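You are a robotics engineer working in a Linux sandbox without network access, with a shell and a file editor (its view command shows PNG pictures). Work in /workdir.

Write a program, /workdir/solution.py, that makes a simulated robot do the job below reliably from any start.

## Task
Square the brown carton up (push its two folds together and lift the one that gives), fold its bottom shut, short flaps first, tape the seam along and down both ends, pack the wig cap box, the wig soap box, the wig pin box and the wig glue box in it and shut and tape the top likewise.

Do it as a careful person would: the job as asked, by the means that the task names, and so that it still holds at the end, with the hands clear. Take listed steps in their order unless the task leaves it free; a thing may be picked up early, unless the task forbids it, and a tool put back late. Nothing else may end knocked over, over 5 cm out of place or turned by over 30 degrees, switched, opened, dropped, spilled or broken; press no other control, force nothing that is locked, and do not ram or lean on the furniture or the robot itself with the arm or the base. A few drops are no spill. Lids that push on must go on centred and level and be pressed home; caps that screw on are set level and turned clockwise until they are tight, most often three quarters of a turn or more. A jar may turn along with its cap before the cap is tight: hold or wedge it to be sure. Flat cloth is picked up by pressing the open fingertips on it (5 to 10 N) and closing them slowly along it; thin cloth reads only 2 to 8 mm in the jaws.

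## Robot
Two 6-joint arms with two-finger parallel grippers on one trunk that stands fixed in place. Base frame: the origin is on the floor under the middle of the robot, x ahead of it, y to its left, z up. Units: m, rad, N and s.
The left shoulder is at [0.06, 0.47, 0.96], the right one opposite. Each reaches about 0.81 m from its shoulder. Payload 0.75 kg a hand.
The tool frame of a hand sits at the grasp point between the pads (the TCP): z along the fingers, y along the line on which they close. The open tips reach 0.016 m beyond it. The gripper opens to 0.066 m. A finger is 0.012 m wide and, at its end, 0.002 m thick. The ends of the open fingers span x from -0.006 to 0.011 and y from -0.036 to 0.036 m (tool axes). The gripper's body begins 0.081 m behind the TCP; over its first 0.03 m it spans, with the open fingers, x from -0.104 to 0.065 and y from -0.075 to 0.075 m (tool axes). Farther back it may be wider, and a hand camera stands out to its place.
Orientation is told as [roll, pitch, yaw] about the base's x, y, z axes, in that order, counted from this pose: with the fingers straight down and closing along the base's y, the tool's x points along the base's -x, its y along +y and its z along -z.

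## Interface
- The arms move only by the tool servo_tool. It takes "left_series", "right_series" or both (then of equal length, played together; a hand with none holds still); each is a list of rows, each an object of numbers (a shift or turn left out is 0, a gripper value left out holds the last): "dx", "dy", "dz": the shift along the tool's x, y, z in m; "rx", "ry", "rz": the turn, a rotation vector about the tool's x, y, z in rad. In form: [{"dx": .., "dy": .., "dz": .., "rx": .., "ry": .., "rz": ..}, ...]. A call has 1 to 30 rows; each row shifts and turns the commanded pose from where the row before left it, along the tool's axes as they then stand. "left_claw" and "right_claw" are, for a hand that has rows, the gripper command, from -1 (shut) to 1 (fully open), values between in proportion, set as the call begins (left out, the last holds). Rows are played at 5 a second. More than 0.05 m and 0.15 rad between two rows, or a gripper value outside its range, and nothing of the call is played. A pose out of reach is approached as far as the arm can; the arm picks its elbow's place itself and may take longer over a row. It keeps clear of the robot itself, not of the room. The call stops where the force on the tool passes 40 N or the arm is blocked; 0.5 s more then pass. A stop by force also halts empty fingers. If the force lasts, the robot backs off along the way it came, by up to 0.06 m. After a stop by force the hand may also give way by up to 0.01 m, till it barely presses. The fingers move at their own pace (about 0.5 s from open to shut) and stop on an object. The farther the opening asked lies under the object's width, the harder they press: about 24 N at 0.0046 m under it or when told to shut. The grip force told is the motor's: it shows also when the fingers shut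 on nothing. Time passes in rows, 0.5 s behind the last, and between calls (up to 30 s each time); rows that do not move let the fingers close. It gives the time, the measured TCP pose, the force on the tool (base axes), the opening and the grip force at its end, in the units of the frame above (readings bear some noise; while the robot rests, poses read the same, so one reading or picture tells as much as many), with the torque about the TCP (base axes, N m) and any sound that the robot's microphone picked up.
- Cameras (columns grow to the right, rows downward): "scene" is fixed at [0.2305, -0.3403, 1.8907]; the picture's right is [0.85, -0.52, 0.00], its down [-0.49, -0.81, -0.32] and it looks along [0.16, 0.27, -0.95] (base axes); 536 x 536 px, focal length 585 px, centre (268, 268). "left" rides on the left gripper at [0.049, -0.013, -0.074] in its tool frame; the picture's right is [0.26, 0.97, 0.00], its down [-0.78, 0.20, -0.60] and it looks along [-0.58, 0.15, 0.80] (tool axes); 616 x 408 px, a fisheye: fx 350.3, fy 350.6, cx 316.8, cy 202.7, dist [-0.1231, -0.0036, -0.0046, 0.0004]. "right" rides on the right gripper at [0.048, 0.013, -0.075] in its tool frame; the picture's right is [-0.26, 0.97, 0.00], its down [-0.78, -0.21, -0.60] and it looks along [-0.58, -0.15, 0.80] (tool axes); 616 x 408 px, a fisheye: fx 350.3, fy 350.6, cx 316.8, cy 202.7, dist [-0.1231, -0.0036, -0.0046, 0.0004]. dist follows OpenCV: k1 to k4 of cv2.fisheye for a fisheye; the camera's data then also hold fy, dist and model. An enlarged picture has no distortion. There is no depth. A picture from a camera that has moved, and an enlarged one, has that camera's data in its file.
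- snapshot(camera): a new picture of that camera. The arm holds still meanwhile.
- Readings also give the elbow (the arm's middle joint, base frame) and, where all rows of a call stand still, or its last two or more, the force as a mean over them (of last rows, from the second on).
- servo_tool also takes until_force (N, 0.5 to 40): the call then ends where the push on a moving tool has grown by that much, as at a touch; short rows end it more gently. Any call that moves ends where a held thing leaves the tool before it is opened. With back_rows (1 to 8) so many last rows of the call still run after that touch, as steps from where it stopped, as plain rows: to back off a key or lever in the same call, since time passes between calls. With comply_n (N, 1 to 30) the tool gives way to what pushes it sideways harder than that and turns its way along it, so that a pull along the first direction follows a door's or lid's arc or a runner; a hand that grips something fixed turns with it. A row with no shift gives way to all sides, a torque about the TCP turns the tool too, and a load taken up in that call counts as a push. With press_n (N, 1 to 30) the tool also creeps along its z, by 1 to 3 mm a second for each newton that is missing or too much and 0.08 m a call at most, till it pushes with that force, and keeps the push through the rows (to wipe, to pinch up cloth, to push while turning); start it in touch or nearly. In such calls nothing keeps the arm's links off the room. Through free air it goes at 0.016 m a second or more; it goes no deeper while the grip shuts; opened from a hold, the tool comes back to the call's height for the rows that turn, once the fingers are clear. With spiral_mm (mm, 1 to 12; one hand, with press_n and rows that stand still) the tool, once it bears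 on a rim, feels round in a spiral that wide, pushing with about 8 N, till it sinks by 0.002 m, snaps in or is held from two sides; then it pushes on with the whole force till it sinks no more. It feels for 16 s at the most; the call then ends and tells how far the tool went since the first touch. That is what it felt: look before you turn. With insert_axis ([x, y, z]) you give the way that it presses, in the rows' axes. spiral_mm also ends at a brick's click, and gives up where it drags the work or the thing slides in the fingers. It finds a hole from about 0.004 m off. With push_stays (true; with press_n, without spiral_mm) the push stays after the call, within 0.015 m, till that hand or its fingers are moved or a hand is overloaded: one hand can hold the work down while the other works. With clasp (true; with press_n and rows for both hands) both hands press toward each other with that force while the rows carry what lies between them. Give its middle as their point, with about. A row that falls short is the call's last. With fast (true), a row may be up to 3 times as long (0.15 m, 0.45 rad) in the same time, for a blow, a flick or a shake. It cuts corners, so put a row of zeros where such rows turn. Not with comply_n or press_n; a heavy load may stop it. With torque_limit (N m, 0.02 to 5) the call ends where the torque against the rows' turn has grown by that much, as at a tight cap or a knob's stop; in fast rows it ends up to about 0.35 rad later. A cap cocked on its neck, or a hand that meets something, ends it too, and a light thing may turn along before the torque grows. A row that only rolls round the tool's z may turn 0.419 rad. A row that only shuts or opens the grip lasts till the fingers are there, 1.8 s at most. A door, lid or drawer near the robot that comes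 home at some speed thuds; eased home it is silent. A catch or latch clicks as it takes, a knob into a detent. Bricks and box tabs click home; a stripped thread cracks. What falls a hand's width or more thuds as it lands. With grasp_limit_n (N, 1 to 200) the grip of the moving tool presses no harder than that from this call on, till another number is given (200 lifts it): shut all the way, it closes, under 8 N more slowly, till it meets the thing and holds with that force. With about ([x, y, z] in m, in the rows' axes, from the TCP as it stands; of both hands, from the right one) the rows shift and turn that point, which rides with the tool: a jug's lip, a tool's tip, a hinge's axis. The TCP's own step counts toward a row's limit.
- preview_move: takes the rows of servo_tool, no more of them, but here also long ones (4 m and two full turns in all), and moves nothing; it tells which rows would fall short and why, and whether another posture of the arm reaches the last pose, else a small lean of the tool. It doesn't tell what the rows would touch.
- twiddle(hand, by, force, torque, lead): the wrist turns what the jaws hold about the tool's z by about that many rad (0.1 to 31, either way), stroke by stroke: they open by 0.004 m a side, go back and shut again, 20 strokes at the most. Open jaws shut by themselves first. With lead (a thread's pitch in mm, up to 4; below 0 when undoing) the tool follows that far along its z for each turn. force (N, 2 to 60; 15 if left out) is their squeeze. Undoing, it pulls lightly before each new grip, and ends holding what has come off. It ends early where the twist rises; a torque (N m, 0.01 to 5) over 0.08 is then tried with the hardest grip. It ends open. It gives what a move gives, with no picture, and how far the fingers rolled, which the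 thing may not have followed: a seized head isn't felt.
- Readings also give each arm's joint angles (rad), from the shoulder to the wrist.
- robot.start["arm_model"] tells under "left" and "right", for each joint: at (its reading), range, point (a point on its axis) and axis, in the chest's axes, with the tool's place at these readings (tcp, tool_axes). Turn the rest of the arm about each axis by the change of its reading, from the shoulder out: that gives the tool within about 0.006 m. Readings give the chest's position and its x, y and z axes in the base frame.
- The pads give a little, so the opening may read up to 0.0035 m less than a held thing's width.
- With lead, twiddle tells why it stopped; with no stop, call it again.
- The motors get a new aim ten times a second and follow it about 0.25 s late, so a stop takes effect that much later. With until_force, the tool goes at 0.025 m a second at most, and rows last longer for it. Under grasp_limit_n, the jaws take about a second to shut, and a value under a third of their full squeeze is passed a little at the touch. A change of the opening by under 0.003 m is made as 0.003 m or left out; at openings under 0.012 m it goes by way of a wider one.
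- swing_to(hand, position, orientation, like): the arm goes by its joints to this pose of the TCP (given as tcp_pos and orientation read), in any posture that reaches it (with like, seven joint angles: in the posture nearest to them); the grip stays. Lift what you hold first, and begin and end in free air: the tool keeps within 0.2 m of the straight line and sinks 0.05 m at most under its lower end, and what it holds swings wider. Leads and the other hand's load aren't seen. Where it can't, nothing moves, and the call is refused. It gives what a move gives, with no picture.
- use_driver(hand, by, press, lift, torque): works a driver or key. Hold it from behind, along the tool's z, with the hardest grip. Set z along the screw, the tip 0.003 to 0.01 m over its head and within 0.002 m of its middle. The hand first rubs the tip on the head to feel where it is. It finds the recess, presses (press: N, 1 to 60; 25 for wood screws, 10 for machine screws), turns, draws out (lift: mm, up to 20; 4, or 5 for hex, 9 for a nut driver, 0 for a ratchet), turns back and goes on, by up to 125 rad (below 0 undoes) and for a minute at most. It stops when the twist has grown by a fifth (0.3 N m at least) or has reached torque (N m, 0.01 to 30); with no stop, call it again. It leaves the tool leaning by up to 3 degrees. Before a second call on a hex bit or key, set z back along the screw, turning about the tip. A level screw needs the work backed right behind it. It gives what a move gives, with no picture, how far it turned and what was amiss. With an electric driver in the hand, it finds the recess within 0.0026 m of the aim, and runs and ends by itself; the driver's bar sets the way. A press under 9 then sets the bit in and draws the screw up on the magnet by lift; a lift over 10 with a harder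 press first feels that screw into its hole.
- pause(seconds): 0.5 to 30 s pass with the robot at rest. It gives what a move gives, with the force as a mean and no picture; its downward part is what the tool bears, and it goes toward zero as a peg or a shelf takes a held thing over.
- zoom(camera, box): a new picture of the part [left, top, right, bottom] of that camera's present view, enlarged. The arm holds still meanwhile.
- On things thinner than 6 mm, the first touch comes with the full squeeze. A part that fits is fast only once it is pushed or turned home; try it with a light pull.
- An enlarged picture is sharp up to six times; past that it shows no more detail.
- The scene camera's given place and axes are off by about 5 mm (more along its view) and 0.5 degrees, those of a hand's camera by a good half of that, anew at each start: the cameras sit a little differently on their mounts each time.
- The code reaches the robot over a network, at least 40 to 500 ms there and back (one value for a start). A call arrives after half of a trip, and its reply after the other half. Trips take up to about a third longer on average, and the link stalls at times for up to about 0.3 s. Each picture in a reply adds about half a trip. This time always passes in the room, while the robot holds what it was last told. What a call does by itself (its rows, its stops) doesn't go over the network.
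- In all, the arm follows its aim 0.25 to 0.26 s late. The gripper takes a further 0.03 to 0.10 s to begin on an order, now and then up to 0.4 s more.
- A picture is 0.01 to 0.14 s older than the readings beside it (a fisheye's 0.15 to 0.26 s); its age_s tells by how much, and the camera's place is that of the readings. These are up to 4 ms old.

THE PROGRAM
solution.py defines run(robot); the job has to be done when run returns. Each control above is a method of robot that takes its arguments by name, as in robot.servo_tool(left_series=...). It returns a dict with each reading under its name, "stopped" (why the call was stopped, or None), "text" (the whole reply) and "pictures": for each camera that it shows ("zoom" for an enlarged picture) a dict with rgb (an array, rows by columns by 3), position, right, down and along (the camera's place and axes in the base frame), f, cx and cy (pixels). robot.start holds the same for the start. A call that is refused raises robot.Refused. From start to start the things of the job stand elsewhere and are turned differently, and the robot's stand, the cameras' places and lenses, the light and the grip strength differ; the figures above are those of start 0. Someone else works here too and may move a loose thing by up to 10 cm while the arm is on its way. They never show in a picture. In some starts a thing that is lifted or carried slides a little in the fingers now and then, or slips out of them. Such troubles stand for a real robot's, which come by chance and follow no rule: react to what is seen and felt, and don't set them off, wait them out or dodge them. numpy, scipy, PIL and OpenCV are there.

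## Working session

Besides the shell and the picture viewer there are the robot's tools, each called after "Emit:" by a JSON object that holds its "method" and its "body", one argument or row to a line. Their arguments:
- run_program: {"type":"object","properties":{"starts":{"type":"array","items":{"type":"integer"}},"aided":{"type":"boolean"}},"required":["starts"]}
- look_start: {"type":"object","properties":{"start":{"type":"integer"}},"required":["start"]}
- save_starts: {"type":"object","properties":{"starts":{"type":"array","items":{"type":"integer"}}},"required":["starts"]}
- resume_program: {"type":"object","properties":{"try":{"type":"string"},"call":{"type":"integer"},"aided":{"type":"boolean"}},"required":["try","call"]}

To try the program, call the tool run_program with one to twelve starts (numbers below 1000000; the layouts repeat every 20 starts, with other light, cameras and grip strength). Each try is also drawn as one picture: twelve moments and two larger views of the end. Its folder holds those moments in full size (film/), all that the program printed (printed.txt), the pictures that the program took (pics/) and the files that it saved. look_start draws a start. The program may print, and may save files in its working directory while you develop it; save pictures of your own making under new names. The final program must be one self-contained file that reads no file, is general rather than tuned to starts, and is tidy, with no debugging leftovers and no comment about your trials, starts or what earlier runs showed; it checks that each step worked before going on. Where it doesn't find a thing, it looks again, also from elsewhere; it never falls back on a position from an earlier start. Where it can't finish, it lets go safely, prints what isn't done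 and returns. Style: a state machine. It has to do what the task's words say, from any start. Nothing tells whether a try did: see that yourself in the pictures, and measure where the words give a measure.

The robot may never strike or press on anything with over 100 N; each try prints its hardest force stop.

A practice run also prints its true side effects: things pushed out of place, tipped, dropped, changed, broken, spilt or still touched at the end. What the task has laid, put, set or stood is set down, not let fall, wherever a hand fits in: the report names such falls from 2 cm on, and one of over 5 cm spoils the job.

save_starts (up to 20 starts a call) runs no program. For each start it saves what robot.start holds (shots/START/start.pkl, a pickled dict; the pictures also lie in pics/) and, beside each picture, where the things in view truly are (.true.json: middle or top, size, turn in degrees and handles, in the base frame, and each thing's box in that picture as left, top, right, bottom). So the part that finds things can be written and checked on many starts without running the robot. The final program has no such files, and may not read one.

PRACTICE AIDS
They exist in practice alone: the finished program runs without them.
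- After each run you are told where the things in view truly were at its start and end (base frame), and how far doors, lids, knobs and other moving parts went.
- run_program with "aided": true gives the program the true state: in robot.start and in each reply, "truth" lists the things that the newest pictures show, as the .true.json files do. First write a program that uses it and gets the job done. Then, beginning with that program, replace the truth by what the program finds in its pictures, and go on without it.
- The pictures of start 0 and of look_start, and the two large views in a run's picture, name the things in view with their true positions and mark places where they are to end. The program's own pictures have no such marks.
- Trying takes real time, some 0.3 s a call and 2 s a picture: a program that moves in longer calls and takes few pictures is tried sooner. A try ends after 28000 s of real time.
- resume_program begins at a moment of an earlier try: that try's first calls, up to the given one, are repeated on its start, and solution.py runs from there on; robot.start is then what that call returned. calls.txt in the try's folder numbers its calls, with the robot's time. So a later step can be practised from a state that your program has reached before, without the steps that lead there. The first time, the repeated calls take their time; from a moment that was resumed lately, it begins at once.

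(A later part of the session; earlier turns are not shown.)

```bash
cd /workdir && cat src/q_tape.py; cat exp/dev2.py
```

```text
# ---------------------------------------------------------------- the tape gun

ROLLER, ROLLER_RADIUS = np.array([0.1415, -0.0505, 0.003]), 0.012
PINCHED = np.array([-0.095, -0.0175, 0.004])
HUNG = np.array([-0.107, -0.02, 0.014])
CHOKED = np.array([-0.046, -0.019, 0.012])
PIVOT = rad(130)
FREE, TRAILS, LEADS = rad([0, 3, -6])
GUN_WEIGHT, SLIDING = 3.0, 0.026
LOOSE, SWIVEL, FIRM, HARDEST = 6, 10, 21, 200
BALANCED = rad(21)
HALF = LENGTH / 2 + CARD
END, TOP = HALF + ROLLER_RADIUS, ROLLER_RADIUS
FACING_ENDS = {"left": ((0.12, 0.3, 0.22), (0.08, 0.3, 0.22)), "right": ((-0.16, -0.25, 0.25), (-0.12, -0.28, 0.25))}
GUN_BALLS = np.array([(141.5, -50.5, z, 12) for z in (-17, 0, 17)] + [(x, -17.5, 0, 17) for x in (-137, -110, -80, -50)]
                     + [(37 + 32 * np.cos(a), 9 + 32 * np.sin(a), z, 22) for a in np.arange(8) * np.pi / 4 for z in (-7, 7)]
                     + [(105, -30, z, 16) for z in (-13, 13)]) / 1000


def gun_hold(pivot, pinch=PINCHED, play=0.0):
    """The tool in the gun's frame, once the gun has swung this far between the fingertips and tipped in its play."""
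    return pose(pinch, rot(Z, -play) @ rot(Y, -pivot) @ DOWN) @ pose((0.004 - TIP) * Z)


def gun_raised(G, angle, tilt, pinch, lean=0.0, play=0.0):
    """The tool's pose, tilted by so much, when the gun that lay at G is raised about its roller by an angle."""
    share = angle / (np.pi / 2)
    R = G[:3, :3] @ rot(Y, angle) @ rot(Z, lean * share ** 2)
    edge = ROLLER * [1, 1, 0] - HALVES[GUN] * Z
    drawn = np.array([-np.clip(G[0, 3] - 0.33, 0.07, 0.16), 0.04, 0])
    foot = apply(G, edge + drawn * min(1.6 * share + 0.6 * min(share, 0.45), 1)) + ROLLER_RADIUS * np.sin(angle) * Z
    return pose(foot - R @ edge, R) @ gun_hold(angle + tilt, pinch, play * share ** 2)


def gun_standing(G, pinch, pivot):
    return gun_raised(G, np.pi / 2, pivot - np.pi / 2, pinch, BALANCED)


def gun_on(roller, lean):
    """The gun in a seam's frame (x the way of taping, z up), its handle leaning ahead of the roller."""
    R = rot(Y, lean) @ np.column_stack([-Z, -X, Y])
    return pose(roller - R @ ROLLER, R)


def seam_frame(k):
    return k.T @ pose((HEIGHT / 2 + CARD) * Z, rot(Z, np.pi))


def fit_hold(colours, tool):
    """Pinch, pivot and play of the gun in the fingers, as some views from the other hand show them; and how well they do."""
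    covers = [Cover(picture, GUN) for picture in colours]
    steps = np.r_[0.004, 0.002, 0.004, rad(3), rad(2)]

    def weights(values):
        return covered(covers, GUN, tool @ inv(gun_hold(values[3], values[:3], values[4])), HALVES[GUN])

    def polished(values):
        simplex = values / steps + np.r_[np.zeros((1, 5)), np.eye(5)]
        return steps * minimize(lambda v: -weights(v * steps)[0], simplex[0], method="Nelder-Mead",
                                options={"initial_simplex": simplex, "xatol": 0.05, "fatol": np.inf}).x

    tries = sorted((np.array([x, PINCHED[1], z, pivot, 0]) for x in np.arange(-0.12, -0.02, 0.012) for z in (-0.012, 0, 0.012)
                    for pivot in rad(np.arange(90, 170, 8))), key=lambda values: weights(values)[0])
    best = max(map(polished, tries[-3:]), key=lambda values: weights(values)[0])
    weight, pixels = weights(best)
    return best, weight / (pixels + 300)


def tape_shares(views, k):
    """How much of the tape shows in some views: down the far wall, along the seam, and down the near wall."""
    S, colours, shares = seam_frame(k), [Colours(view) for view in views], []
    walls = [(side * X, [[(side * HALF, 0, -z) for z in np.linspace(0.008, 0.03, 6)]]) for side in (-1, 1)]
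    for normal, places in (walls[0], (Z, [[(s, y, 0) for s in np.linspace(-0.1, 0.1, 21)] for y in (-0.006, 0.006)]), walls[1]):
        points, shown = apply(S, places), 0
        for picture in colours:
            facing = unit(picture.view.T[:3, 3] - points) @ S[:3, :3] @ normal > 0.2
            shown = np.maximum(shown, facing * read_out(picture.orange.astype(np.float32), picture.view.pixels(points)))
        shares.append((shown > 0.3).all(0).mean())
    return np.array(shares)


class Taper(Folder):

    def carry(self, pivot, pinch):
        self.pivot, self.pinch = pivot, pinch
        self.loads["left"] = np.c_[apply(inv(gun_hold(pivot, pinch, FREE)), GUN_BALLS[:, :3]), GUN_BALLS[:, 3]]

    def grip_handle(self, force, rows=4):
        self.body.grip(rows=rows, limit=force, left=0.0)
        if not 0.016 < self.body["left"].width < 0.03:
            raise Trouble("the fingers aren't on the gun's handle")

    def regrip(self, T, force):
        """Slide the open fingers along the handle of the standing gun, and shut them again."""
        self.body.grip(rows=2, left=SLIDING)
        self.gcheck("open")
        self.body.move(0.08, left=T)
        self.gcheck("slid")
        self.grip_handle(force)

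    def fetch_gun(self):
        """Pinch the handle, lift the gun till it hangs, stand it on its roller and take it again close to the roll."""
        G = self.things[GUN][0]
        rising = [shifted(gun_raised(G, s * np.pi / 2, s ** 2 * (PIVOT - np.pi / 2), PINCHED), 0.05 * s ** 4 * Z) for s in np.linspace(0, 1, 9)]
        self.enter(choose("left", [(0, 0, [shifted(rising[0], 0.07 * Z)] + rising)], hand_balls("left", 0.05), self.fixed(but=[GUN]),
                          None, self.body["left"].joints), 0.05)
        self.body.move(0.08, left=shifted(rising[0], 0.033 * Z))
        if not self.stays(GUN, "left"):
            raise Trouble("the tape gun has been moved")
        self.body.move(0.08, left=rising[0])
        self.body.settle("left")
        self.grip_handle(FIRM)
        self.gcheck("gripped")
        del self.things[GUN]
        self.carry(PIVOT, HUNG)
        self.body.move(0.12, push={"left": np.outer(np.linspace(1, GUN_WEIGHT, 8), Z)}, left=rising[1:])
        self.gcheck("lifted")
        self.grip_handle(LOOSE, 5)
        self.gcheck("hangs")
        self.grip_handle(FIRM, 1)
        standing = gun_standing(G, HUNG, PIVOT)
        self.body.move(0.08, push={"left": [GUN_WEIGHT * Z, 0 * Z]}, left=[shifted(standing, 0.02 * Z), standing])
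        self.gcheck("stands")
        self.regrip(gun_standing(G, CHOKED, PIVOT), HARDEST)
        self.carry(PIVOT, CHOKED)
        self.body.move(0.1, push={"left": GUN_WEIGHT * Z}, left=shifted(self.body["left"].goal, 0.04 * Z))
        self.gcheck("lifted")

    def measure_gun(self):
        """Show the gun to the right hand's camera from two sides, to find how it sits in the fingers."""
        left, axes = self.body["left"], seam_frame(self.carton)[:3, :3]
        self.enter(choose("left", [(0, 0, [self.gun_at(-0.03, 0.08, 0, FREE)])], self.shape("left"), self.fixed(), None, left.joints))
        for bearings in ((35, 75), (25, 60)):
            views = []
            for a in rad(bearings):
                self.watch("right", apply(left.at @ inv(gun_hold(self.pivot, self.pinch)), 0.02 * X),
                           [axes @ [r * np.cos(a), r * np.sin(a), z] for r, z in ((0.28, 0.1), (0.28, 0.04), (0.24, 0.15))])
                views += self.views("right")
                views[-1].hidden = []
            values, quality = fit_hold([Colours(view) for view in views], left.at)
            self.hcheck(views, values, quality)
            if quality > 0.6:
                return self.carry(values[3], values[:3])
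        raise Trouble("the gun doesn't show in the left hand")

    def return_gun(self):
        """Stand the gun on its roller, take it again far up the handle and lay it down where it lay."""
        G = self.gun_home
        standing = gun_standing(G, self.pinch, self.pivot)
        sliding = [gun_standing(G, PINCHED + 0.006 * Z, pivot) for pivot in (PIVOT, rad(110))]
        sinking = [gun_raised(G, rad(angle), rad(tilt), PINCHED + 0.006 * Z * angle / 90, BALANCED)
                   for angle, tilt in ((77, 33), (64, 46), (52, 38), (40, 28), (27, 18), (13, 8), (0, 0))]
        path = [shifted(standing, 0.05 * Z), standing] + sliding + sinking
        self.enter(choose("left", [(0, 0, path)], hand_balls("left", 0.03), self.fixed(), None, self.body["left"].joints))
        self.gcheck("above")
        self.body.move(0.06, push={"left": [GUN_WEIGHT * Z, 0 * Z]}, left=[shifted(standing, 0.012 * Z), shifted(standing, -0.003 * Z)])
        self.gcheck("stands")
        self.regrip(sliding, FIRM)
        self.carry(rad(110), PINCHED)
        self.gcheck("shut")
        self.body.move(0.1, push={"left": Z}, left=sinking[:2])
        self.gcheck("tilted")
        self.grip_handle(SWIVEL, 1)
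        self.body.move(0.12, left=sinking[2:])
        self.gcheck("lies")
        self.body.grip(rows=2, limit=HARDEST, left=0.045)
        self.loads["left"], self.things[GUN] = NO_LOAD, (G, HALVES[GUN])
        self.body.move(0.12, push={"left": 0 * Z}, left=shifted(sinking[-1], 0.08 * Z))
        self.gcheck("left")

    def hold_flaps(self, along=0.07):
        """Press both long flaps flat with the open fingertips of the right hand."""
        S = seam_frame(self.carton)
        options = []
        for lean in (25, 35, 45):
            for flip in (1, -1):
                R = rot(Y, rad(lean)) @ aim(-Z, flip * Y)
                options.append(((lean, flip), ((lean - 35) / 20) ** 2, [S @ tip_pose(along * X + z * Z, R, 0.005 * np.sign(-R[2, 0])) for z in (0.075, 0.04, 0.0)]))
        way = choose("right", options, hand_balls("right", 0.052), self.fixed(), None, self.body["right"].joints)
        self.enter(way, 0.052)
        self.body.move(0.06, push={"right": [0 * Z, -9 * Z]}, right=[way.path[1], shifted(way.path[2], 0.005 * Z)])
        self.check("holds")
        if self.body["right"].miss()[2] > 0.008:
            raise Trouble("the long flaps don't go down")

    def hold_side(self):
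        """Move the right hand out of the gun's way, and pin the carton down beside the seam."""
        S = seam_frame(self.carton)
        lane = [(S @ pose([0.1, 0, 0.15]), np.array([0.25, 0.032, 0.15]))]
        options = []
        for out in (20, 30, 40, 50):
            for ahead in (0, 15, 30, 45):
                for spin in range(0, 360, 45):
                    R = rot(Y, rad(ahead)) @ rot(X, rad(-out)) @ DOWN @ rot(Z, rad(spin))
                    side = S @ tip_pose(np.array([0.06, 0.058, 0.0]), R)
                    options.append(((out, ahead, spin), (out / 50) ** 2 + (ahead / 60) ** 2, [shifted(side, 0.03 * Z), side]))
        way = choose("right", options, hand_balls("right", 0), self.fixed() + lane, None, self.body["right"].joints, 0.03)
        self.body.move(0.08, right=shifted(self.body["right"].goal, 0.03 * Z), push={"right": 0 * Z})
        self.body.move(0.12, {"right": 0.0}, right=way.path[0])
        self.body.move(0.05, right=shifted(way.path[1], 0.004 * Z), push={"right": -9 * Z})

    def gun_at(self, s, z, lean, play):
        """The left hand's pose that puts the roller's axle at a place along the seam and over the carton's top."""
        return seam_frame(self.carton) @ gun_on(np.array([s, 0, z]), rad(lean)) @ gun_hold(self.pivot, self.pinch, play)

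    def roll(self, *stations, speed=0.05):
        """Take the roller through stations (s, z, lean, play, push along, push down); tells what was heard."""
        ahead = seam_frame(self.carton)[:3, 0]
        self.body.move(speed, rows=2, left=[self.gun_at(*at[:4]) for at in stations],
                       push={"left": [(GUN_WEIGHT - at[5]) * Z + at[4] * ahead for at in stations]})
        self.gcheck(str(np.round(stations[-1], 3).tolist()))
        if np.linalg.norm(self.body["left"].miss()) > 0.011 or not 0.016 < self.body["left"].width < 0.0265:
            raise Trouble("the roller has caught on something")
        return str(self.body.reply.get("heard"))

    def bear(self, s, way, z, lean, play):
        """Press the roller on an end wall till the tape takes or the load spreads the fingers; gives where it was sent."""
        least = self.body["left"].width
        for depth in np.arange(0, 0.037, 0.006):
            heard = self.roll((s + way * depth, z, lean, play, way * 3.5, 0))
            least = min(least, self.body["left"].width)
            if "rip" in heard or self.body["left"].width > least + 0.0014:
                break
        return s + way * (depth + 0.005)

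    def run_tape(self):
        """Roll the tape up the far wall, along the seam and down the near wall, and cut it there."""
        self.roll((-END - 0.02, 0.02, 0, FREE, 0, 0), (-END - 0.02, -0.043, 0, FREE, 0, 0), speed=0.08)
        s = self.bear(-END - 0.004, 1, -0.043, 10, TRAILS)
        self.roll((s, -0.004, 10, TRAILS, 3.5, 0), speed=0.03)
        self.roll((-END, 0.002, 6, FREE, 0, 0), (-END, 0.022, 6, FREE, 0, 0), (0.02 - HALF, 0.022, 6, FREE, 0, 0))
        self.roll((0.02 - HALF, TOP, 8, FREE, 0, 6))
        self.roll((0.012 - HALF, TOP, 8, FREE, 0, 6))
        self.roll((-0.075, TOP, 8, FREE, 0, 7))
        self.roll((-0.045, TOP, 8, FREE, 0, 7))
        self.hold_side()
        for s in (0.0, 0.05, HALF - 0.01):
            self.roll((s, TOP, 8, FREE, 0, 6.5))
        self.roll((HALF - 0.01, TOP + 0.015, 15, FREE, 0, 0), (END + 0.012, TOP + 0.008, 54, FREE, 0, 0), speed=0.1)
        self.roll((END + 0.012, -0.019, 54, FREE, 0, 0))
        s = self.bear(END + 0.004, -1, -0.019, 52, LEADS)
        self.roll((s, -0.044, 52, LEADS, -3.5, 0), speed=0.03)
        for lean in (44, 38, 32):
            if "snap" in self.roll((s, -0.044, lean, LEADS, -3.5, 0), speed=0.1):
                break

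    def lift_gun(self):
        """Take the roller off the carton from wherever it is, and far enough up to part tape that still runs to it."""
        G = inv(seam_frame(self.carton)) @ self.body["left"].at @ inv(gun_hold(self.pivot, self.pinch))
        s, _, z = apply(G, ROLLER)
        lean = np.degrees(np.arctan2(-G[0, 0], -G[2, 0]))
        out = np.sign(s) * (END + 0.035) if z < 0.005 and abs(s) > 0.07 else s
        stations = ((out, z + 0.005, lean), (out, max(z, 0.03), min(lean, 20)), (np.clip(s, -HALF, HALF), 0.08 if z < -0.02 else 0.125, 5))
        self.body.move(0.1, left=[self.gun_at(*at, FREE) for at in stations], push={"left": np.tile(GUN_WEIGHT * Z, (3, 1))})

    def lay_tape(self):
        """Hold the long flaps down with the right hand and tape them with the left."""
        stations = ((-END - 0.03, 0.03, 0, FREE), (-END - 0.03, -0.045, 0, FREE), (0, TOP, 8, FREE), (END, TOP, 8, FREE), (END, -0.05, 52, LEADS))
        way = choose("left", [(0, 0, [self.gun_at(*at) for at in stations])], self.shape("left"), self.fixed(), None, self.body["left"].joints)
        self.enter(way)
        self.hold_flaps()
        self.carton = self.carton.folded(("front", "back"), np.pi / 2)
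        try:
            self.run_tape()
        finally:
            self.lift_gun()
        self.body.move(0.08, right=shifted(self.body["right"].goal, 0.06 * Z), push={"right": 0 * Z})
def gun_now(j, hand='left'):
    b = j.body; t = b.robot.truth['red tape gun']; A = b[hand].at; d = unit(np.array(t['centre']) - t['handles'][0]); y = A[:3, 1]
    x = unit(d - y * (d @ y)); return gun_truth(b.robot, np.column_stack([x, y, np.cross(x, y)]))
def gcheck(j, tag):
    b = j.body; G = gun_now(j); T = inv(b['left'].at) @ G; I = lambda v: ','.join('%d' % round(x) for x in v)
    S = seam_frame(j.carton); L = inv(S) @ G
    log('[%d t%.0f] %s' % (b.robot.n, b.robot.t, tag), ' '.join('%s m %s F %s w%.1f' % (h[0].upper(), I(S[:3, :3].T @ b[h].miss() * 1000), I(S[:3, :3].T @ b[h].force), b[h].width * 1000) for h in HANDS),
        '| gun%s pinch %s pivot %.0f play %.1f roller %s lean %.0f axis %s' % ('' if 'red tape gun' in b.robot.fresh else ' OLD', I(apply(inv(T), [0, 0, TIP - 0.004]) * 1000), np.degrees(np.arctan2(T[2, 0], -T[0, 0])), np.degrees(np.arcsin(T[1, 0])),
        I(apply(L, ROLLER) * 1000), np.degrees(np.arctan2(-L[0, 0], -L[2, 0])), I(L[:3, 2] * 57.3)), 'own %.0f %.0f' % (np.degrees(np.arctan2(G[2, 1], -G[2, 0])), np.degrees(np.arcsin(G[2, 2]))), 'grip %.1f' % b.reply['left_grip_force'])
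    return G
def dump_views(j, name, views, **more):
    pickle.dump(dict(views=[dict(v.__dict__) for v in views], truth=dict(j.robot.truth), fresh=list(j.robot.fresh), errors={h: j.body[h].errors for h in HANDS},
                     joints={h: (j.body[h].joints, j.body[h].width) for h in HANDS}, **more), open('v_%s.pkl' % name, 'wb'))

# dev wrapper for the state machine: logs against the truth when aided, dumps views, checkpoints at each state
I_ = lambda v: ','.join('%d' % round(x) for x in v)
class DevJob(Job):
    def __init__(self, robot):
        b, extra = begin(robot)
        Job.__init__(self, b.robot) if CK is None else None
        self.robot, self.body = b.robot, b
        if extra:
            state = dict(extra); LAST[0] = Carton(state.pop('LAST'))
            for k, v in state.items():
                if k in ('carton',): v = v and Carton(*v)
                if k == 'maybe': v = [Carton(*x) for x in v]
                if k == 'pick': w = Way.__new__(Way); w.__dict__.update(v); v = w
                setattr(self, k, v)
            self.visits[self.state, self.taped] -= 1
    def note(self, *w): log('   ', *w)
    def aided(self): return bool(self.robot.truth)
    def entering(self, state):
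        log('STATE %s [%d t%.0f]' % (state, self.robot.n, self.robot.t))
        s = {k: v for k, v in self.__dict__.items() if k not in ('robot', 'body')}; pk = lambda c: (c.T, c.corner, c.flaps)
        if self.carton is not None: s['carton'] = pk(self.carton)
        s['maybe'] = [pk(c) for c in self.maybe]
        if 'pick' in s: s['pick'] = dict(s['pick'].__dict__)
        pickle.dump(dict(n=self.robot.n, arms={h: self.body[h].__dict__ for h in HANDS}, scene={k: v for k, v in SCENE.items() if k != 'rgb'}, extra=dict(s, LAST=LAST[0].T if LAST[0] is not None else pose()), truth=self.robot.truth), open('ck_%d.pkl' % self.robot.n, 'wb'))
    def hands(self, tag):
        b = self.body
        return '[%d t%.0f] %s ' % (self.robot.n, self.robot.t, tag) + ' '.join('%s m %s w%.0f' % (h[0].upper(), I_(b[h].miss() * 1000), b[h].width * 1000) for h in HANDS if b[h].goal is not None)
    def truek(self, near):
        if not any(k in self.robot.fresh for k in ('left wall', 'right wall', 'back wall')) or sum('flap' in k or 'wall' in k for k in self.robot.fresh) < 3: return None
        Ts = [near.T] + ([LAST[0].T] if LAST[0] is not None else [])
        cands = [T @ np.diag(d) for T in Ts for d in ([1., 1, 1, 1], [1., -1, -1, 1], [-1., -1, 1, 1], [-1., 1, -1, 1])]
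        k = LAST[0] = min((carton_truth(self.robot, T) for T in cands), key=lambda c: c.err); err = k.err
        if k.T[:3, 2] @ near.T[:3, 2] < 0: k = k.flipped()
        if k.T[:3, 0] @ near.T[:3, 0] < 0: k = Carton(k.T @ np.diag([-1., -1, 1, 1]), k.corner, k.flaps[[2, 3, 0, 1, 6, 7, 4, 5]])
        k.err = err
        return k
    def kstr(self, k):
        return '%s az%.0f ez %s co%.0f fl %s' % (I_(k.T[:3, 3] * 1000), np.degrees(np.arctan2(-k.T[0, 1], k.T[1, 1]) if abs(k.T[2, 0]) > .7 else k.heading()), I_(k.T[:3, 2] * 10), np.degrees(k.corner), I_(np.degrees(k.flaps[4:])))
    def check(self, tag):
        k = self.truek(self.carton) if self.aided() else None
        log('  ' + self.hands(tag), '| true ' + self.kstr(k) if k else '')
    def dump(self, name, views, **more):
        if DUMP: dump_views(self, '%03d_%s' % (self.robot.n, name) if name != 'cal' else name, views, **more)
    def kcheck(self, views, k, q, fits):
        t = self.truek(k) if self.aided() else None
        log('  SEEN', self.kstr(k), 'q%.2f' % q, I_(sorted((f[1] for f in fits), reverse=True)[:4]), '| true ' + self.kstr(t) if t else '')
        pk = lambda c: (c.T, c.corner, c.flaps)
        self.dump('look', views, carton=pk(t or k), belief=pk(self.carton), seen=pk(k), maybe=[pk(c) for c in self.maybe])
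    def tcheck(self, name, T, q, colours):
        t = self.robot.fresh.get(name) or self.robot.truth.get(name)
        log('  FOUND', name, I_(T[:3, 3] * 1000), 'y%.0f q%.2f' % (np.degrees(np.arctan2(T[1, 0], T[0, 0])), q), '| true %s y%s t%s' % (I_(np.array(t['centre']) * 1000), t['yaw'], t.get('tilt')) if t else '')
        if len(colours) < 3: self.dump(name.split()[1], [c.view for c in colours], name_=name, T=T)
    def hcheck(self, views, values, q):
        log('  HELD', I_(values[:3] * 1000), I_(np.degrees(values[3:])), 'q%.2f' % q); self.dump('held', views, tool=self.body['left'].at); self.gcheck('held')
    def gcheck(self, tag):
        if self.aided() and 'red tape gun' in self.robot.truth: gcheck(self, tag)
        else: log('  ' + self.hands(tag))
    def bcheck(self, name, tag):
        t = self.robot.truth.get(name)
        log('  ' + self.hands(tag), '| %s in carton %s in tool %s yaw %s tilt %s' % ('' if name in self.robot.fresh else 'OLD', I_(apply(inv(self.carton.T), t['centre']) * 1000), I_(apply(inv(self.body['right'].at), t['centre']) * 1000), t['yaw'], t.get('tilt')) if t else '')
    def may(self, state):
        return Job.may(self, state) and not (STOP and STOP(self, state))
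    def give_up(self, trouble):
        log('GIVE UP', self.state, trouble)
        if not (STOP and STOP(self, self.state)): Job.give_up(self, trouble)
def run(robot):
    j = DevJob(robot)
    try: j.run()
    except Exception as e:
        import traceback; log(traceback.format_exc()); print('FAILED', repr(e))
    log('END', j.state, 'taped', j.taped, j.unpacked, 't%.0f' % j.robot.t); print('END', j.state, j.taped, len(j.unpacked))
DUMP, STOP = True, None
```

```bash
cd /workdir && ls runs | tail -20; cat tools/sl.py; python3 tools/sl.py 093_start13 370 440 | cut -c1-220
```

```text
087_start9
088_start9
089_start9
090_start0
090_start14
090_start2
090_start5
091_start14
091_start4
091_start9
092_start13
092_start3
092_start9
093_start0
093_start13
093_start2
093_start3
093_start6
093_start9
094_start9
# compact log: sl.py RUN_startN [from call] [to call] ; flags env: R=1 roll lines, G=1 gun lines, C=1 check lines, F=1 found, P=1 plans
import sys,glob,re,os
E=lambda k:os.environ.get(k)
for d in sorted(glob.glob('/workdir/runs/%s'%sys.argv[1]) or glob.glob('/workdir/runs/%s*'%sys.argv[1])):
    a=int(sys.argv[2]) if len(sys.argv)>2 else 0; b=int(sys.argv[3]) if len(sys.argv)>3 else 9999
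    n=0; out=[]; heard=''
    for l in open(d+'/log.txt'):
        l=l.rstrip(); m=re.search(r'\[(\d+) t\d+\]',l)
        if m: n=int(m.group(1))
        if not a<=n<=b: continue
        s=l.strip()
        if s.startswith('STATE'): out.append('\n%s@%d'%(s.split()[1],n) if s.split()[1] not in ('look','retreat','count','inspect') or E('S') else s.split()[1]+'@%d'%n)
        elif s.startswith('SEEN'):
            m=re.match(r'SEEN (\S+) (az\S+) ez (\S+) (co\S+) fl (\S+) (q\S+) (\S*) ?(?:\| true (\S+) (az\S+) ez \S+ (co\S+) fl (\S+))?',s); g=m.groups()
            t=' '.join(g[i] for i in (0,1,3,4,5))
            if g[7]:
                v=lambda x:[float(y) for y in re.findall(r'-?\d+',x)]
                dp=max(abs(p-q) for p,q in zip(v(g[0]),v(g[7]))); da=abs(v(g[1])[0]-v(g[8])[0]); df=max(abs(p-q) for p,q in zip(v(g[4]),v(g[10]))); dc=abs(v(g[3])[0]-v(g[9])[0])
                if dp>6 or da>2 or df>6 or dc>3: t+=' !TRUE '+' '.join(g[7:])
            if E('S') or '!' in t or float(g[5][1:])<0.06: out.append('{'+t+'}')
        elif s.startswith(('TROUBLE','GIVE','END','tape [','Traceback','File','TypeError','ValueError','KeyError','IndexError','refused')): out.append('**'+s[:110].replace('the force on the tool passed its limit','force')+'**' if not s.startswith('tape') else s)
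        elif s.startswith('..'):
            h=re.search(r"heard: ([^']*)",s); heard=h.group(1) if h else ''
            if h and re.search('thud|crack|click',heard): out.append('HEARD '+heard)
        elif s.startswith('HELD'): out.append(s)
        elif s.startswith('FOUND'):
            if E('F'): out.append('\n  '+s)
        elif s.startswith(('left (','right (','left 0','right 0')):
            c=float(re.search(r'cost (\S+)',s).group(1))
            if E('P') or c>14: out.append('\n  '+re.sub(r'np.float64|(?<=\.\d\d)\d+','',s.split(' [')[0]))
        elif s.startswith('travel'):
            if E('P') or float(s.split()[2])>10: out.append(s)
        elif re.match(r'\[\d+ t\d+\] \[',s):
            if E('R'):
                m=re.match(r'\[(\d+) t\d+\] \[(.*?)\] L m (\S+) (?:F \S+ )?(w\S+) R m (\S+).*?(?:pivot (\S+) play (\S+) roller (\S+) lean (\S+) axis (\S+).*)?$',s); g=m.groups(); v=[float(x) for x in g[1].split(',')]
                out.append('\n  %s to %d,%d l%d: m %s %s R %s'%(g[0],v[0]*1000,v[1]*1000,v[2],g[2],g[3],g[4])+(' pv%s pl%s at %s l%s ax %s'%g[5:] if g[5] else '')+' '+heard)
            heard=''
        elif '| gun' in s:
            if E('G'): out.append('\n  '+re.sub(r' F [-0-9,]+| R m.*?(?= \|)| axis \S+| t\d+(?=\])','',s))
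        elif E('C'): out.append('\n  '+re.sub(r' t\d+(?=\])| ez 0,0,10|array','',s)[:170])
    print('=====',d.split('/')[-1],' '.join(out))
===== 093_start13 count@371 
pack@377 count@399 
pack@405 
  right (34, 0) cost 17.4 gap -7 graze inf **TROUBLE the wig glue box has been moved** retreat@424 look@427 
shift@435 travel right 28.1 3
```

```bash
cd /workdir && python3 tools/sl.py 093_start2 140 330 | cut -c1-240
```

```text
===== 093_start2 
fetch@142 **TROUBLE a move was stopped: stopped in row 3 (left hand): force at 40 N (the ** retreat@152 look@155 {389,92,866 az34 co93 52,103,55,107 q0.12 !TRUE 398,88,866 az33 co93 51,95,51,94} 
fetch@163 **TROUBLE the tape gun has been moved** retreat@172 look@175 {389,92,866 az33 co92 53,103,58,107 q0.12 !TRUE 398,88,866 az33 co93 51,95,51,94} 
fetch@183 HELD -47,-17,12 131,0 q0.88 
tape@216 
put_back@245 HELD -49,-17,13 131,-3 q0.88 inspect@271 {389,92,866 az33 co91 14,127,72,106 q0.08 !TRUE 398,90,866 az33 co92 90,95,90,94} 
spread@278 look@286 {389,92,866 az34 co93 90,127,90,106 q0.10 !TRUE 398,90,866 az33 co92 90,95,90,94} 
fetch@295 HELD -48,-15,13 133,0 q0.86 
tape@325
```

```bash
cd /workdir && S=1 F=1 C=1 python3 tools/sl.py 093_start13 368 999 | cut -c1-200; tail -5 runs/093_start13/log.txt | cut -c1-200
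```

```text
===== 093_start13 
  [368] in L m -1,1,3 w66 R m 1,1,-1 w44 |  in carton -59,19,19 in tool 8,1,16 yaw -96.0 tilt 22 
  [369] low L m -1,1,3 w66 R m -1,-1,-2 w44 |  in carton -68,17,-20 in tool 7,1,16 yaw -97.0 tilt 22 
  [370] let go L m -1,1,3 w66 R m -4,1,-1 w56 |  in carton -68,17,-31 in tool 12,-6,25 yaw -97.0 tilt 0 
  [371] out L m -1,1,3 w66 R m 0,1,2 w56 |  in carton -68,17,-30 in tool 63,67,192 yaw -97.0 tilt 0 
count@371 
  FOUND wig pin box 325,27,758 y80 q0.30 | true 325,27,762 y-97.0 t0 {388,1,792 az-7 co90 -38,-5,-38,0 q0.10} 
pack@377 
  FOUND wig glue box 398,-366,759 y-34 q0.00 | true 482,-267,759 y-102.0 t0 
  FOUND wig glue box 482,-269,759 y78 q0.23 | true 482,-267,759 y-102.0 t0 
  FOUND wig glue box 481,-268,759 y78 q0.47 | true 482,-267,759 y-102.0 t0 
  [391] down L m -1,1,3 w66 R m 0,-2,-1 w59 |  in carton 127,-253,-33 in tool 4,1,15 yaw -102.0 tilt 0 
  [393] lifted L m -1,1,3 w66 R m 1,-3,-1 w35 |  in carton 129,-254,29 in tool 2,1,13 yaw -102.0 tilt 0 
  [395] over L m -1,1,3 w66 R m 0,0,0 w35 |  in carton 0,3,168 in tool 2,1,14 yaw -97.0 tilt 5 
  [396] in L m -1,1,3 w66 R m -1,-2,-1 w35 |  in carton -2,21,42 in tool 2,2,13 yaw -97.0 tilt 4 
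  [397] low L m -1,1,3 w66 R m -2,-1,-3 w35 |  in carton -2,21,12 in tool 3,1,14 yaw -97.0 tilt 4 
  [398] let go L m -1,1,3 w66 R m -3,-1,-5 w47 |  in carton -3,23,1 in tool 5,0,23 yaw -97.0 tilt 0 
  [399] out L m -1,1,3 w66 R m 1,-1,2 w47 |  in carton -3,23,1 in tool 45,5,169 yaw -97.0 tilt 0 
count@399 
  FOUND wig glue box 332,27,793 y80 q-0.00 | true 390,24,793 y-97.0 t0 {389,1,792 az-8 co90 -36,-5,-40,-1 q0.09} 
pack@405 
  FOUND wig glue box 150,-670,759 y30 q0.00 | true 390,24,793 y-97.0 t0 
  FOUND wig glue box 150,-670,759 y30 q0.00 | true 390,24,793 y-97.0 t0 
  FOUND wig glue box 383,79,759 y79 q0.18 | true 390,24,793 y-97.0 t0 
  right (34, 0) cost 17.4 gap -7 graze inf 
  FOUND wig glue box 412,51,759 y109 q0.80 | true 386,42,792 y-99.0 t0 **TROUBLE the wig glue box has been moved** 
retreat@424 
look@427 {386,18,792 az-11 co90 -38,-2,-38,-1 q0.09} 
shift@435 travel right 28.1 3 
  [441] clasped L m 6,4,1 w60 R m -1,1,0 w59 | true 390,28,792 az-22 co87 fl -144,0,-37,-1 
  [442] slid L m 7,4,3 w60 R m -4,3,1 w60 | true 389,10,792 az-12 co87 fl -140,0,-37,-1 
look@443 travel right 13.7 3 {377,4,792 az-6 co90 -43,-1,-35,1 q0.09 !TRUE 377,2,792 az-7 co87 -80,0,-37,-1} 
pack@453 
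  FOUND wig glue box 381,22,759 y88 q0.48 | true 372,25,793 y-92.0 t0 
  FOUND wig glue box 379,27,759 y117 q0.72 | true 372,25,793 y-92.0 t0 **TROUBLE the wig glue box has been moved** 
retreat@462 
look@465 {376,4,792 az-7 co90 -44,-4,-33,1 q0.08 !TRUE 377,2,792 az-7 co87 -80,0,-37,-1} 
shift@473 travel right 29.4 3 
  [479] clasped L m 2,7,-8 w60 R m 0,-1,-1 w60 | true 377,19,792 az-13 co87 fl -143,0,-37,-1 
  [480] slid L m 0,3,-3 w60 R m -1,1,1 w60 | true 385,15,792 az-6 co87 fl -142,0,-36,-1 
look@481 {384,16,792 az-5 co90 -45,-3,-36,0 q0.09 !TRUE 385,15,792 az-5 co87 -84,0,-36,-1} 
pack@490 
  FOUND wig glue box 387,43,759 y91 q0.29 | true 379,38,793 y-90.0 t0 
  FOUND wig glue box 395,30,759 y161 q0.50 | true 379,38,793 y-90.0 t0 **TROUBLE the wig glue box has been moved** 
retreat@501 
look@504 {384,16,792 az-5 co90 -59,-4,-36,0 q0.08 !TRUE 385,15,792 az-5 co87 -84,0,-36,-1} 
shift@512 travel right 30.8 3 **TROUBLE the right hand finds no free way** 
retreat@514 
look@517 {384,15,792 az-5 co90 -55,-2,-36,-1 q0.08 !TRUE 385,15,792 az-5 co87 -84,0,-36,-1} 
shift@525 travel right 29.1 3 **TROUBLE a move was stopped: stopped in row 4 (right hand): force at 40 N (the** 
retreat@531 
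look@534 {382,32,792 az-9 co90 -57,-5,-34,0 q0.08 !TRUE 383,30,792 az-10 co87 -84,0,-36,-1} 
shift@543 
  right (30, 60, 0) cost 14.1 gap -5 graze 4 travel right 31.4 3 **TROUBLE the right hand finds no free way** 
retreat@545 
look@548 {383,30,792 az-9 co90 -64,-2,-36,0 q0.08 !TRUE 382,29,792 az-10 co87 -84,0,-36,-1} 
shift@556 
  right (30, 60, 0) cost 16.8 gap -5 graze -4 travel right 30.2 3 **TROUBLE the right hand finds no free way** 
retreat@558 
look@561 {383,29,792 az-9 co90 -64,-1,-36,-1 q0.08 !TRUE 382,29,792 az-10 co87 -84,0,-36,-1} 
pack@569 
  FOUND wig glue box 386,151,759 y-79 q0.36 | true 379,53,793 y-94.0 t0 
  right (34, 22) cost 27.8 gap -11 graze inf **TROUBLE a move was stopped: stopped in row 2 (right hand): force at 40 N (the** 
retreat@577 
look@580 {384,63,792 az-15 co90 -65,-2,-38,-1 q0.09 !TRUE 381,65,792 az-15 co87 -83,0,-37,-1} 
pack@588 
  FOUND wig glue box 388,89,759 y78 q0.57 | true 381,95,793 y-102.0 t0 
  FOUND wig glue box 383,106,759 y124 q0.76 | true 381,95,793 y-102.0 t0 **TROUBLE the wig glue box has been moved** 
retreat@598 
look@601 {380,65,792 az-14 co90 -52,-4,-35,0 q0.08 !TRUE 381,65,792 az-15 co87 -83,0,-37,-1} 
pack@608 
  FOUND wig glue box 395,178,759 y96 q0.26 | true 381,95,793 y-102.0 t0 
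  right (34, 22) cost 146.4 gap -9 graze inf **TROUBLE the right hand can't get at its work** 
retreat@612 
look@615 {381,65,792 az-14 co90 -65,-4,-38,-1 q0.08 !TRUE 381,65,792 az-15 co87 -83,0,-37,-1} **GIVE UP pack the right hand can't get at its work** **END pack taped 1 ['wig glue box'] t1382**
    left (0, 20) cost 0.1 gap 150 graze inf [-0.19 -0.17  1.95 -0.63  1.52  0.58] [-0.19 -0.17  1.95 -0.63  1.52  0.58]
    travel left 0.5 2
    right (0, 220) cost 0.1 gap 161 graze inf [ 1.09 -0.28  2.08 -0.49  0.78 -1.09] [ 1.09 -0.28  2.08 -0.49  0.78 -1.09]
    travel right 0.5 2
END pack taped 1 ['wig glue box'] t1382
```

```bash
cd /workdir && S=1 python3 tools/sl.py 093_start2 | cut -c1-330; echo; S=1 python3 tools/sl.py 093_start13 | cut -c1-330
```

```text
===== 093_start2 
survey@0 
look@51 {495,-8,746 az90 co2 0,0,0,0 q0.07} 
drag@58 
look@64 {404,-38,746 az90 co2 0,0,0,0 q0.07} 
square_up@72 
look@87 {401,28,818 az91 co88 0,0,0,0 q0.08 !TRUE 410,24,819 az90 co87 0,0,0,0} 
stand_up@95 
look@103 {383,100,866 az35 co93 -4,0,-2,-2 q0.11 !TRUE 390,95,866 az35 co93 -1,0,-1,0} 
short_flaps@111 
look@119 {384,102,866 az36 co93 -3,103,-2,107 q0.12 !TRUE 394,98,866 az35 co93 -1,102,-1,103} 
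long_flaps@127 
look@135 {380,102,866 az33 co93 49,103,49,107 q0.12 !TRUE 390,99,866 az33 co93 51,98,51,98} 
fetch@142 **TROUBLE a move was stopped: stopped in row 3 (left hand): force at 40 N (the ** 
retreat@152 
look@155 {389,92,866 az34 co93 52,103,55,107 q0.12 !TRUE 398,88,866 az33 co93 51,95,51,94} 
fetch@163 **TROUBLE the tape gun has been moved** 
retreat@172 
look@175 {389,92,866 az33 co92 53,103,58,107 q0.12 !TRUE 398,88,866 az33 co93 51,95,51,94} 
fetch@183 HELD -47,-17,12 131,0 q0.88 
tape@216 
put_back@245 HELD -49,-17,13 131,-3 q0.88 
inspect@271 {389,92,866 az33 co91 14,127,72,106 q0.08 !TRUE 398,90,866 az33 co92 90,95,90,94} 
spread@278 
look@286 {389,92,866 az34 co93 90,127,90,106 q0.10 !TRUE 398,90,866 az33 co92 90,95,90,94} 
fetch@295 HELD -48,-15,13 133,0 q0.86 
tape@325 
put_back@354 HELD -50,-16,14 130,-3 q0.88 
inspect@388 {389,93,866 az33 co93 90,127,90,106 q0.07 !TRUE 400,91,866 az32 co92 90,95,90,94} tape [0.8333 1.     1.    ] 
turn_over@395 travel left 30.2 3 **TROUBLE the left hand finds no free way** 
retreat@395 
look@398 {391,94,866 az33 co93 90,127,90,106 q0.10 !TRUE 400,91,866 az32 co92 90,95,90,94} 
turn_over@405 travel left 15.7 3 HEARD thud 
look@414 {400,97,855 az32 co91 90,127,90,106 q0.06 !TRUE 408,94,853 az31 co92 90,94,90,94} 
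turn_over@423 
  left (8, 75) cost 31.6 gap -18 graze 34 travel left 24.3 2 
look@431 {398,100,792 az32 co89 -2,-1,0,1 q0.11 !TRUE 409,95,792 az32 co88 0,0,0,0} 
shift@440 
look@447 {385,-1,792 az-8 co89 0,-4,-3,3 q0.11 !TRUE 397,-4,792 az-8 co88 0,0,0,0} 
spread@456 **refused** 
look@467 {386,-2,792 az-8 co89 -36,0,-40,1 q0.09 !TRUE 395,-4,792 az-9 co88 -37,0,-35,0} 
pack@474 
count@493 {387,-2,792 az-7 co89 -32,0,-37,2 q0.09 !TRUE 395,-4,792 az-9 co88 -37,0,-35,0} 
pack@499 
count@517 {387,1,792 az-8 co89 -29,6,-35,0 q0.08 !TRUE 395,-4,792 az-9 co88 -37,0,-35,0} 
pack@523 
count@542 {387,1,792 az-8 co89 -29,6,-32,0 q0.08 !TRUE 395,-4,792 az-9 co88 -37,0,-35,0} 
pack@548 
count@567 {386,-1,792 az-6 co89 -29,1,-36,2 q0.08 !TRUE 395,-4,792 az-9 co88 -37,0,-35,0} 
pack@573 
  right (34, -8) cost 18.4 gap -8 graze inf **TROUBLE the wig glue box has been moved** 
retreat@592 
look@595 {381,20,792 az-17 co89 -36,-1,-38,1 q0.09 !TRUE 389,17,792 az-17 co88 -36,0,-35,0} 
shift@603 
  left (50, 80, 180) cost 122.5 gap 54 graze -5 **TROUBLE the left hand can't get at its work** 
retreat@603 
look@606 {381,20,792 az-16 co89 -36,-1,-36,1 q0.10 !TRUE 389,17,792 az-17 co88 -36,0,-35,0} 
shift@613 
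  left (50, 80, 0) cost 116.5 gap 54 graze -2 **TROUBLE the left hand can't get at its work** 
retreat@613 
look@616 {381,20,792 az-16 co89 -36,-1,-38,1 q0.10 !TRUE 389,17,792 az-17 co88 -36,0,-35,0} 
shift@623 
  left (50, 80, 180) cost 118.1 gap 54 graze -5 **TROUBLE the left hand can't get at its work** 
retreat@623 
look@626 {382,20,792 az-16 co89 -37,-1,-38,0 q0.10 !TRUE 389,17,792 az-17 co88 -36,0,-35,0} 
shift@633 
  left (50, 80, 180) cost 120.2 gap 54 graze -5 **TROUBLE the left hand can't get at its work** 
retreat@633 
look@636 {382,20,792 az-16 co89 -37,0,-38,0 q0.10 !TRUE 389,17,792 az-17 co88 -36,0,-35,0} 
shift@643 
  left (50, 80, 180) cost 120.2 gap 54 graze -5 **TROUBLE the left hand can't get at its work** 
retreat@643 
look@646 {382,20,792 az-17 co89 -37,0,-36,0 q0.10 !TRUE 389,17,792 az-17 co88 -36,0,-35,0} 
shift@653 
  left (50, 80, 0) cost 125.7 gap 54 graze -2 **TROUBLE the left hand can't get at its work** 
retreat@653 
look@656 {381,19,792 az-17 co89 -36,0,-36,2 q0.10 !TRUE 389,16,792 az-17 co88 -36,0,-35,0} 
pack@663 **TROUBLE the wig glue box has been moved** 
retreat@673 
look@676 {383,19,792 az-17 co89 -36,-3,-38,-1 q0.09} 
pack@684 
  right (18, 22) cost 16.6 gap -3 graze inf **TROUBLE the wig glue box has been moved** 
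retreat@708 
look@711 {384,25,792 az-17 co89 -36,-2,-35,1 q0.09 !TRUE 392,23,792 az-18 co88 -36,0,-35,0} 
pack@719 **TROUBLE the wig glue box has been moved** 
retreat@729 
look@732 {385,26,792 az-18 co89 -36,-4,-38,0 q0.10 !TRUE 392,23,792 az-18 co88 -36,0,-35,0} 
pack@739 
  right (18, -22) cost 23.0 gap -9 graze inf **TROUBLE the wig glue box has been moved** 
retreat@763 
look@766 {388,39,792 az-17 co89 -36,0,-36,0 q0.10 !TRUE 396,36,792 az-17 co88 -36,0,-35,0} 
pack@774 
  right (18, 15) cost 19.5 gap -9 graze inf **TROUBLE the wig glue box has been moved** **GIVE UP retreat the wig glue box has been moved** **END retreat taped 1 ['wig glue box'] t1290**

===== 093_start13 
survey@0 
look@51 {352,91,746 az90 co2 0,0,0,0 q0.08} 
drag@58 
look@64 {406,63,746 az91 co2 0,0,0,0 q0.09} 
square_up@72 
look@89 {410,68,818 az92 co90 0,0,0,0 q0.09} 
stand_up@97 
look@105 {388,109,866 az35 co93 -4,-3,-1,1 q0.12} 
short_flaps@113 
look@122 {392,112,866 az36 co92 -7,103,0,104 q0.11} 
long_flaps@130 
look@138 {387,113,866 az34 co92 52,103,52,104 q0.11} 
fetch@145 HELD -49,-18,11 130,0 q0.91 
tape@177 
put_back@206 HELD -59,-18,12 127,-2 q0.91 
inspect@231 {387,111,866 az34 co92 90,103,90,104 q0.07 !TRUE 386,112,866 az34 co92 90,98,90,96} tape [1. 1. 1.] 
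turn_over@238 
look@247 {394,113,854 az34 co90 90,103,90,104 q0.07 !TRUE 396,110,853 az34 co92 90,97,90,95} 
turn_over@256 
look@264 {396,110,792 az34 co90 -2,-1,-1,3 q0.10} 
shift@273 
look@280 {388,1,792 az-8 co90 -2,1,-1,-1 q0.09} 
spread@289 
look@297 {390,1,792 az-8 co90 -38,-2,-36,-3 q0.09} 
pack@304 
count@322 {388,-1,792 az-8 co90 -38,-3,-38,0 q0.10} 
pack@328 
count@346 {388,-1,792 az-8 co90 -38,-3,-38,-1 q0.11} 
pack@352 
count@371 {388,1,792 az-7 co90 -38,-5,-38,0 q0.10} 
pack@377 
count@399 {389,1,792 az-8 co90 -36,-5,-40,-1 q0.09} 
pack@405 
  right (34, 0) cost 17.4 gap -7 graze inf **TROUBLE the wig glue box has been moved** 
retreat@424 
look@427 {386,18,792 az-11 co90 -38,-2,-38,-1 q0.09} 
shift@435 travel right 28.1 3 
look@443 travel right 13.7 3 {377,4,792 az-6 co90 -43,-1,-35,1 q0.09 !TRUE 377,2,792 az-7 co87 -80,0,-37,-1} 
pack@453 **TROUBLE the wig glue box has been moved** 
retreat@462 
look@465 {376,4,792 az-7 co90 -44,-4,-33,1 q0.08 !TRUE 377,2,792 az-7 co87 -80,0,-37,-1} 
shift@473 travel right 29.4 3 
look@481 {384,16,792 az-5 co90 -45,-3,-36,0 q0.09 !TRUE 385,15,792 az-5 co87 -84,0,-36,-1} 
pack@490 **TROUBLE the wig glue box has been moved** 
retreat@501 
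look@504 {384,16,792 az-5 co90 -59,-4,-36,0 q0.08 !TRUE 385,15,792 az-5 co87 -84,0,-36,-1} 
shift@512 travel right 30.8 3 **TROUBLE the right hand finds no free way** 
retreat@514 
look@517 {384,15,792 az-5 co90 -55,-2,-36,-1 q0.08 !TRUE 385,15,792 az-5 co87 -84,0,-36,-1} 
shift@525 travel right 29.1 3 **TROUBLE a move was stopped: stopped in row 4 (right hand): force at 40 N (the** 
retreat@531 
look@534 {382,32,792 az-9 co90 -57,-5,-34,0 q0.08 !TRUE 383,30,792 az-10 co87 -84,0,-36,-1} 
shift@543 
  right (30, 60, 0) cost 14.1 gap -5 graze 4 travel right 31.4 3 **TROUBLE the right hand finds no free way** 
retreat@545 
look@548 {383,30,792 az-9 co90 -64,-2,-36,0 q0.08 !TRUE 382,29,792 az-10 co87 -84,0,-36,-1} 
shift@556 
  right (30, 60, 0) cost 16.8 gap -5 graze -4 travel right 30.2 3 **TROUBLE the right hand finds no free way** 
retreat@558 
look@561 {383,29,792 az-9 co90 -64,-1,-36,-1 q0.08 !TRUE 382,29,792 az-10 co87 -84,0,-36,-1} 
pack@569 
  right (34, 22) cost 27.8 gap -11 graze inf **TROUBLE a move was stopped: stopped in row 2 (right hand): force at 40 N (the** 
retreat@577 
look@580 {384,63,792 az-15 co90 -65,-2,-38,-1 q0.09 !TRUE 381,65,792 az-15 co87 -83,0,-37,-1} 
pack@588 **TROUBLE the wig glue box has been moved** 
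retreat@598 
look@601 {380,65,792 az-14 co90 -52,-4,-35,0 q0.08 !TRUE 381,65,792 az-15 co87 -83,0,-37,-1} 
pack@608 
  right (34, 22) cost 146.4 gap -9 graze inf **TROUBLE the right hand can't get at its work** 
retreat@612 
look@615 {381,65,792 az-14 co90 -65,-4,-38,-1 q0.08 !TRUE 381,65,792 az-15 co87 -83,0,-37,-1} **GIVE UP pack the right hand can't get at its work** **END pack taped 1 ['wig glue box'] t1382**
```

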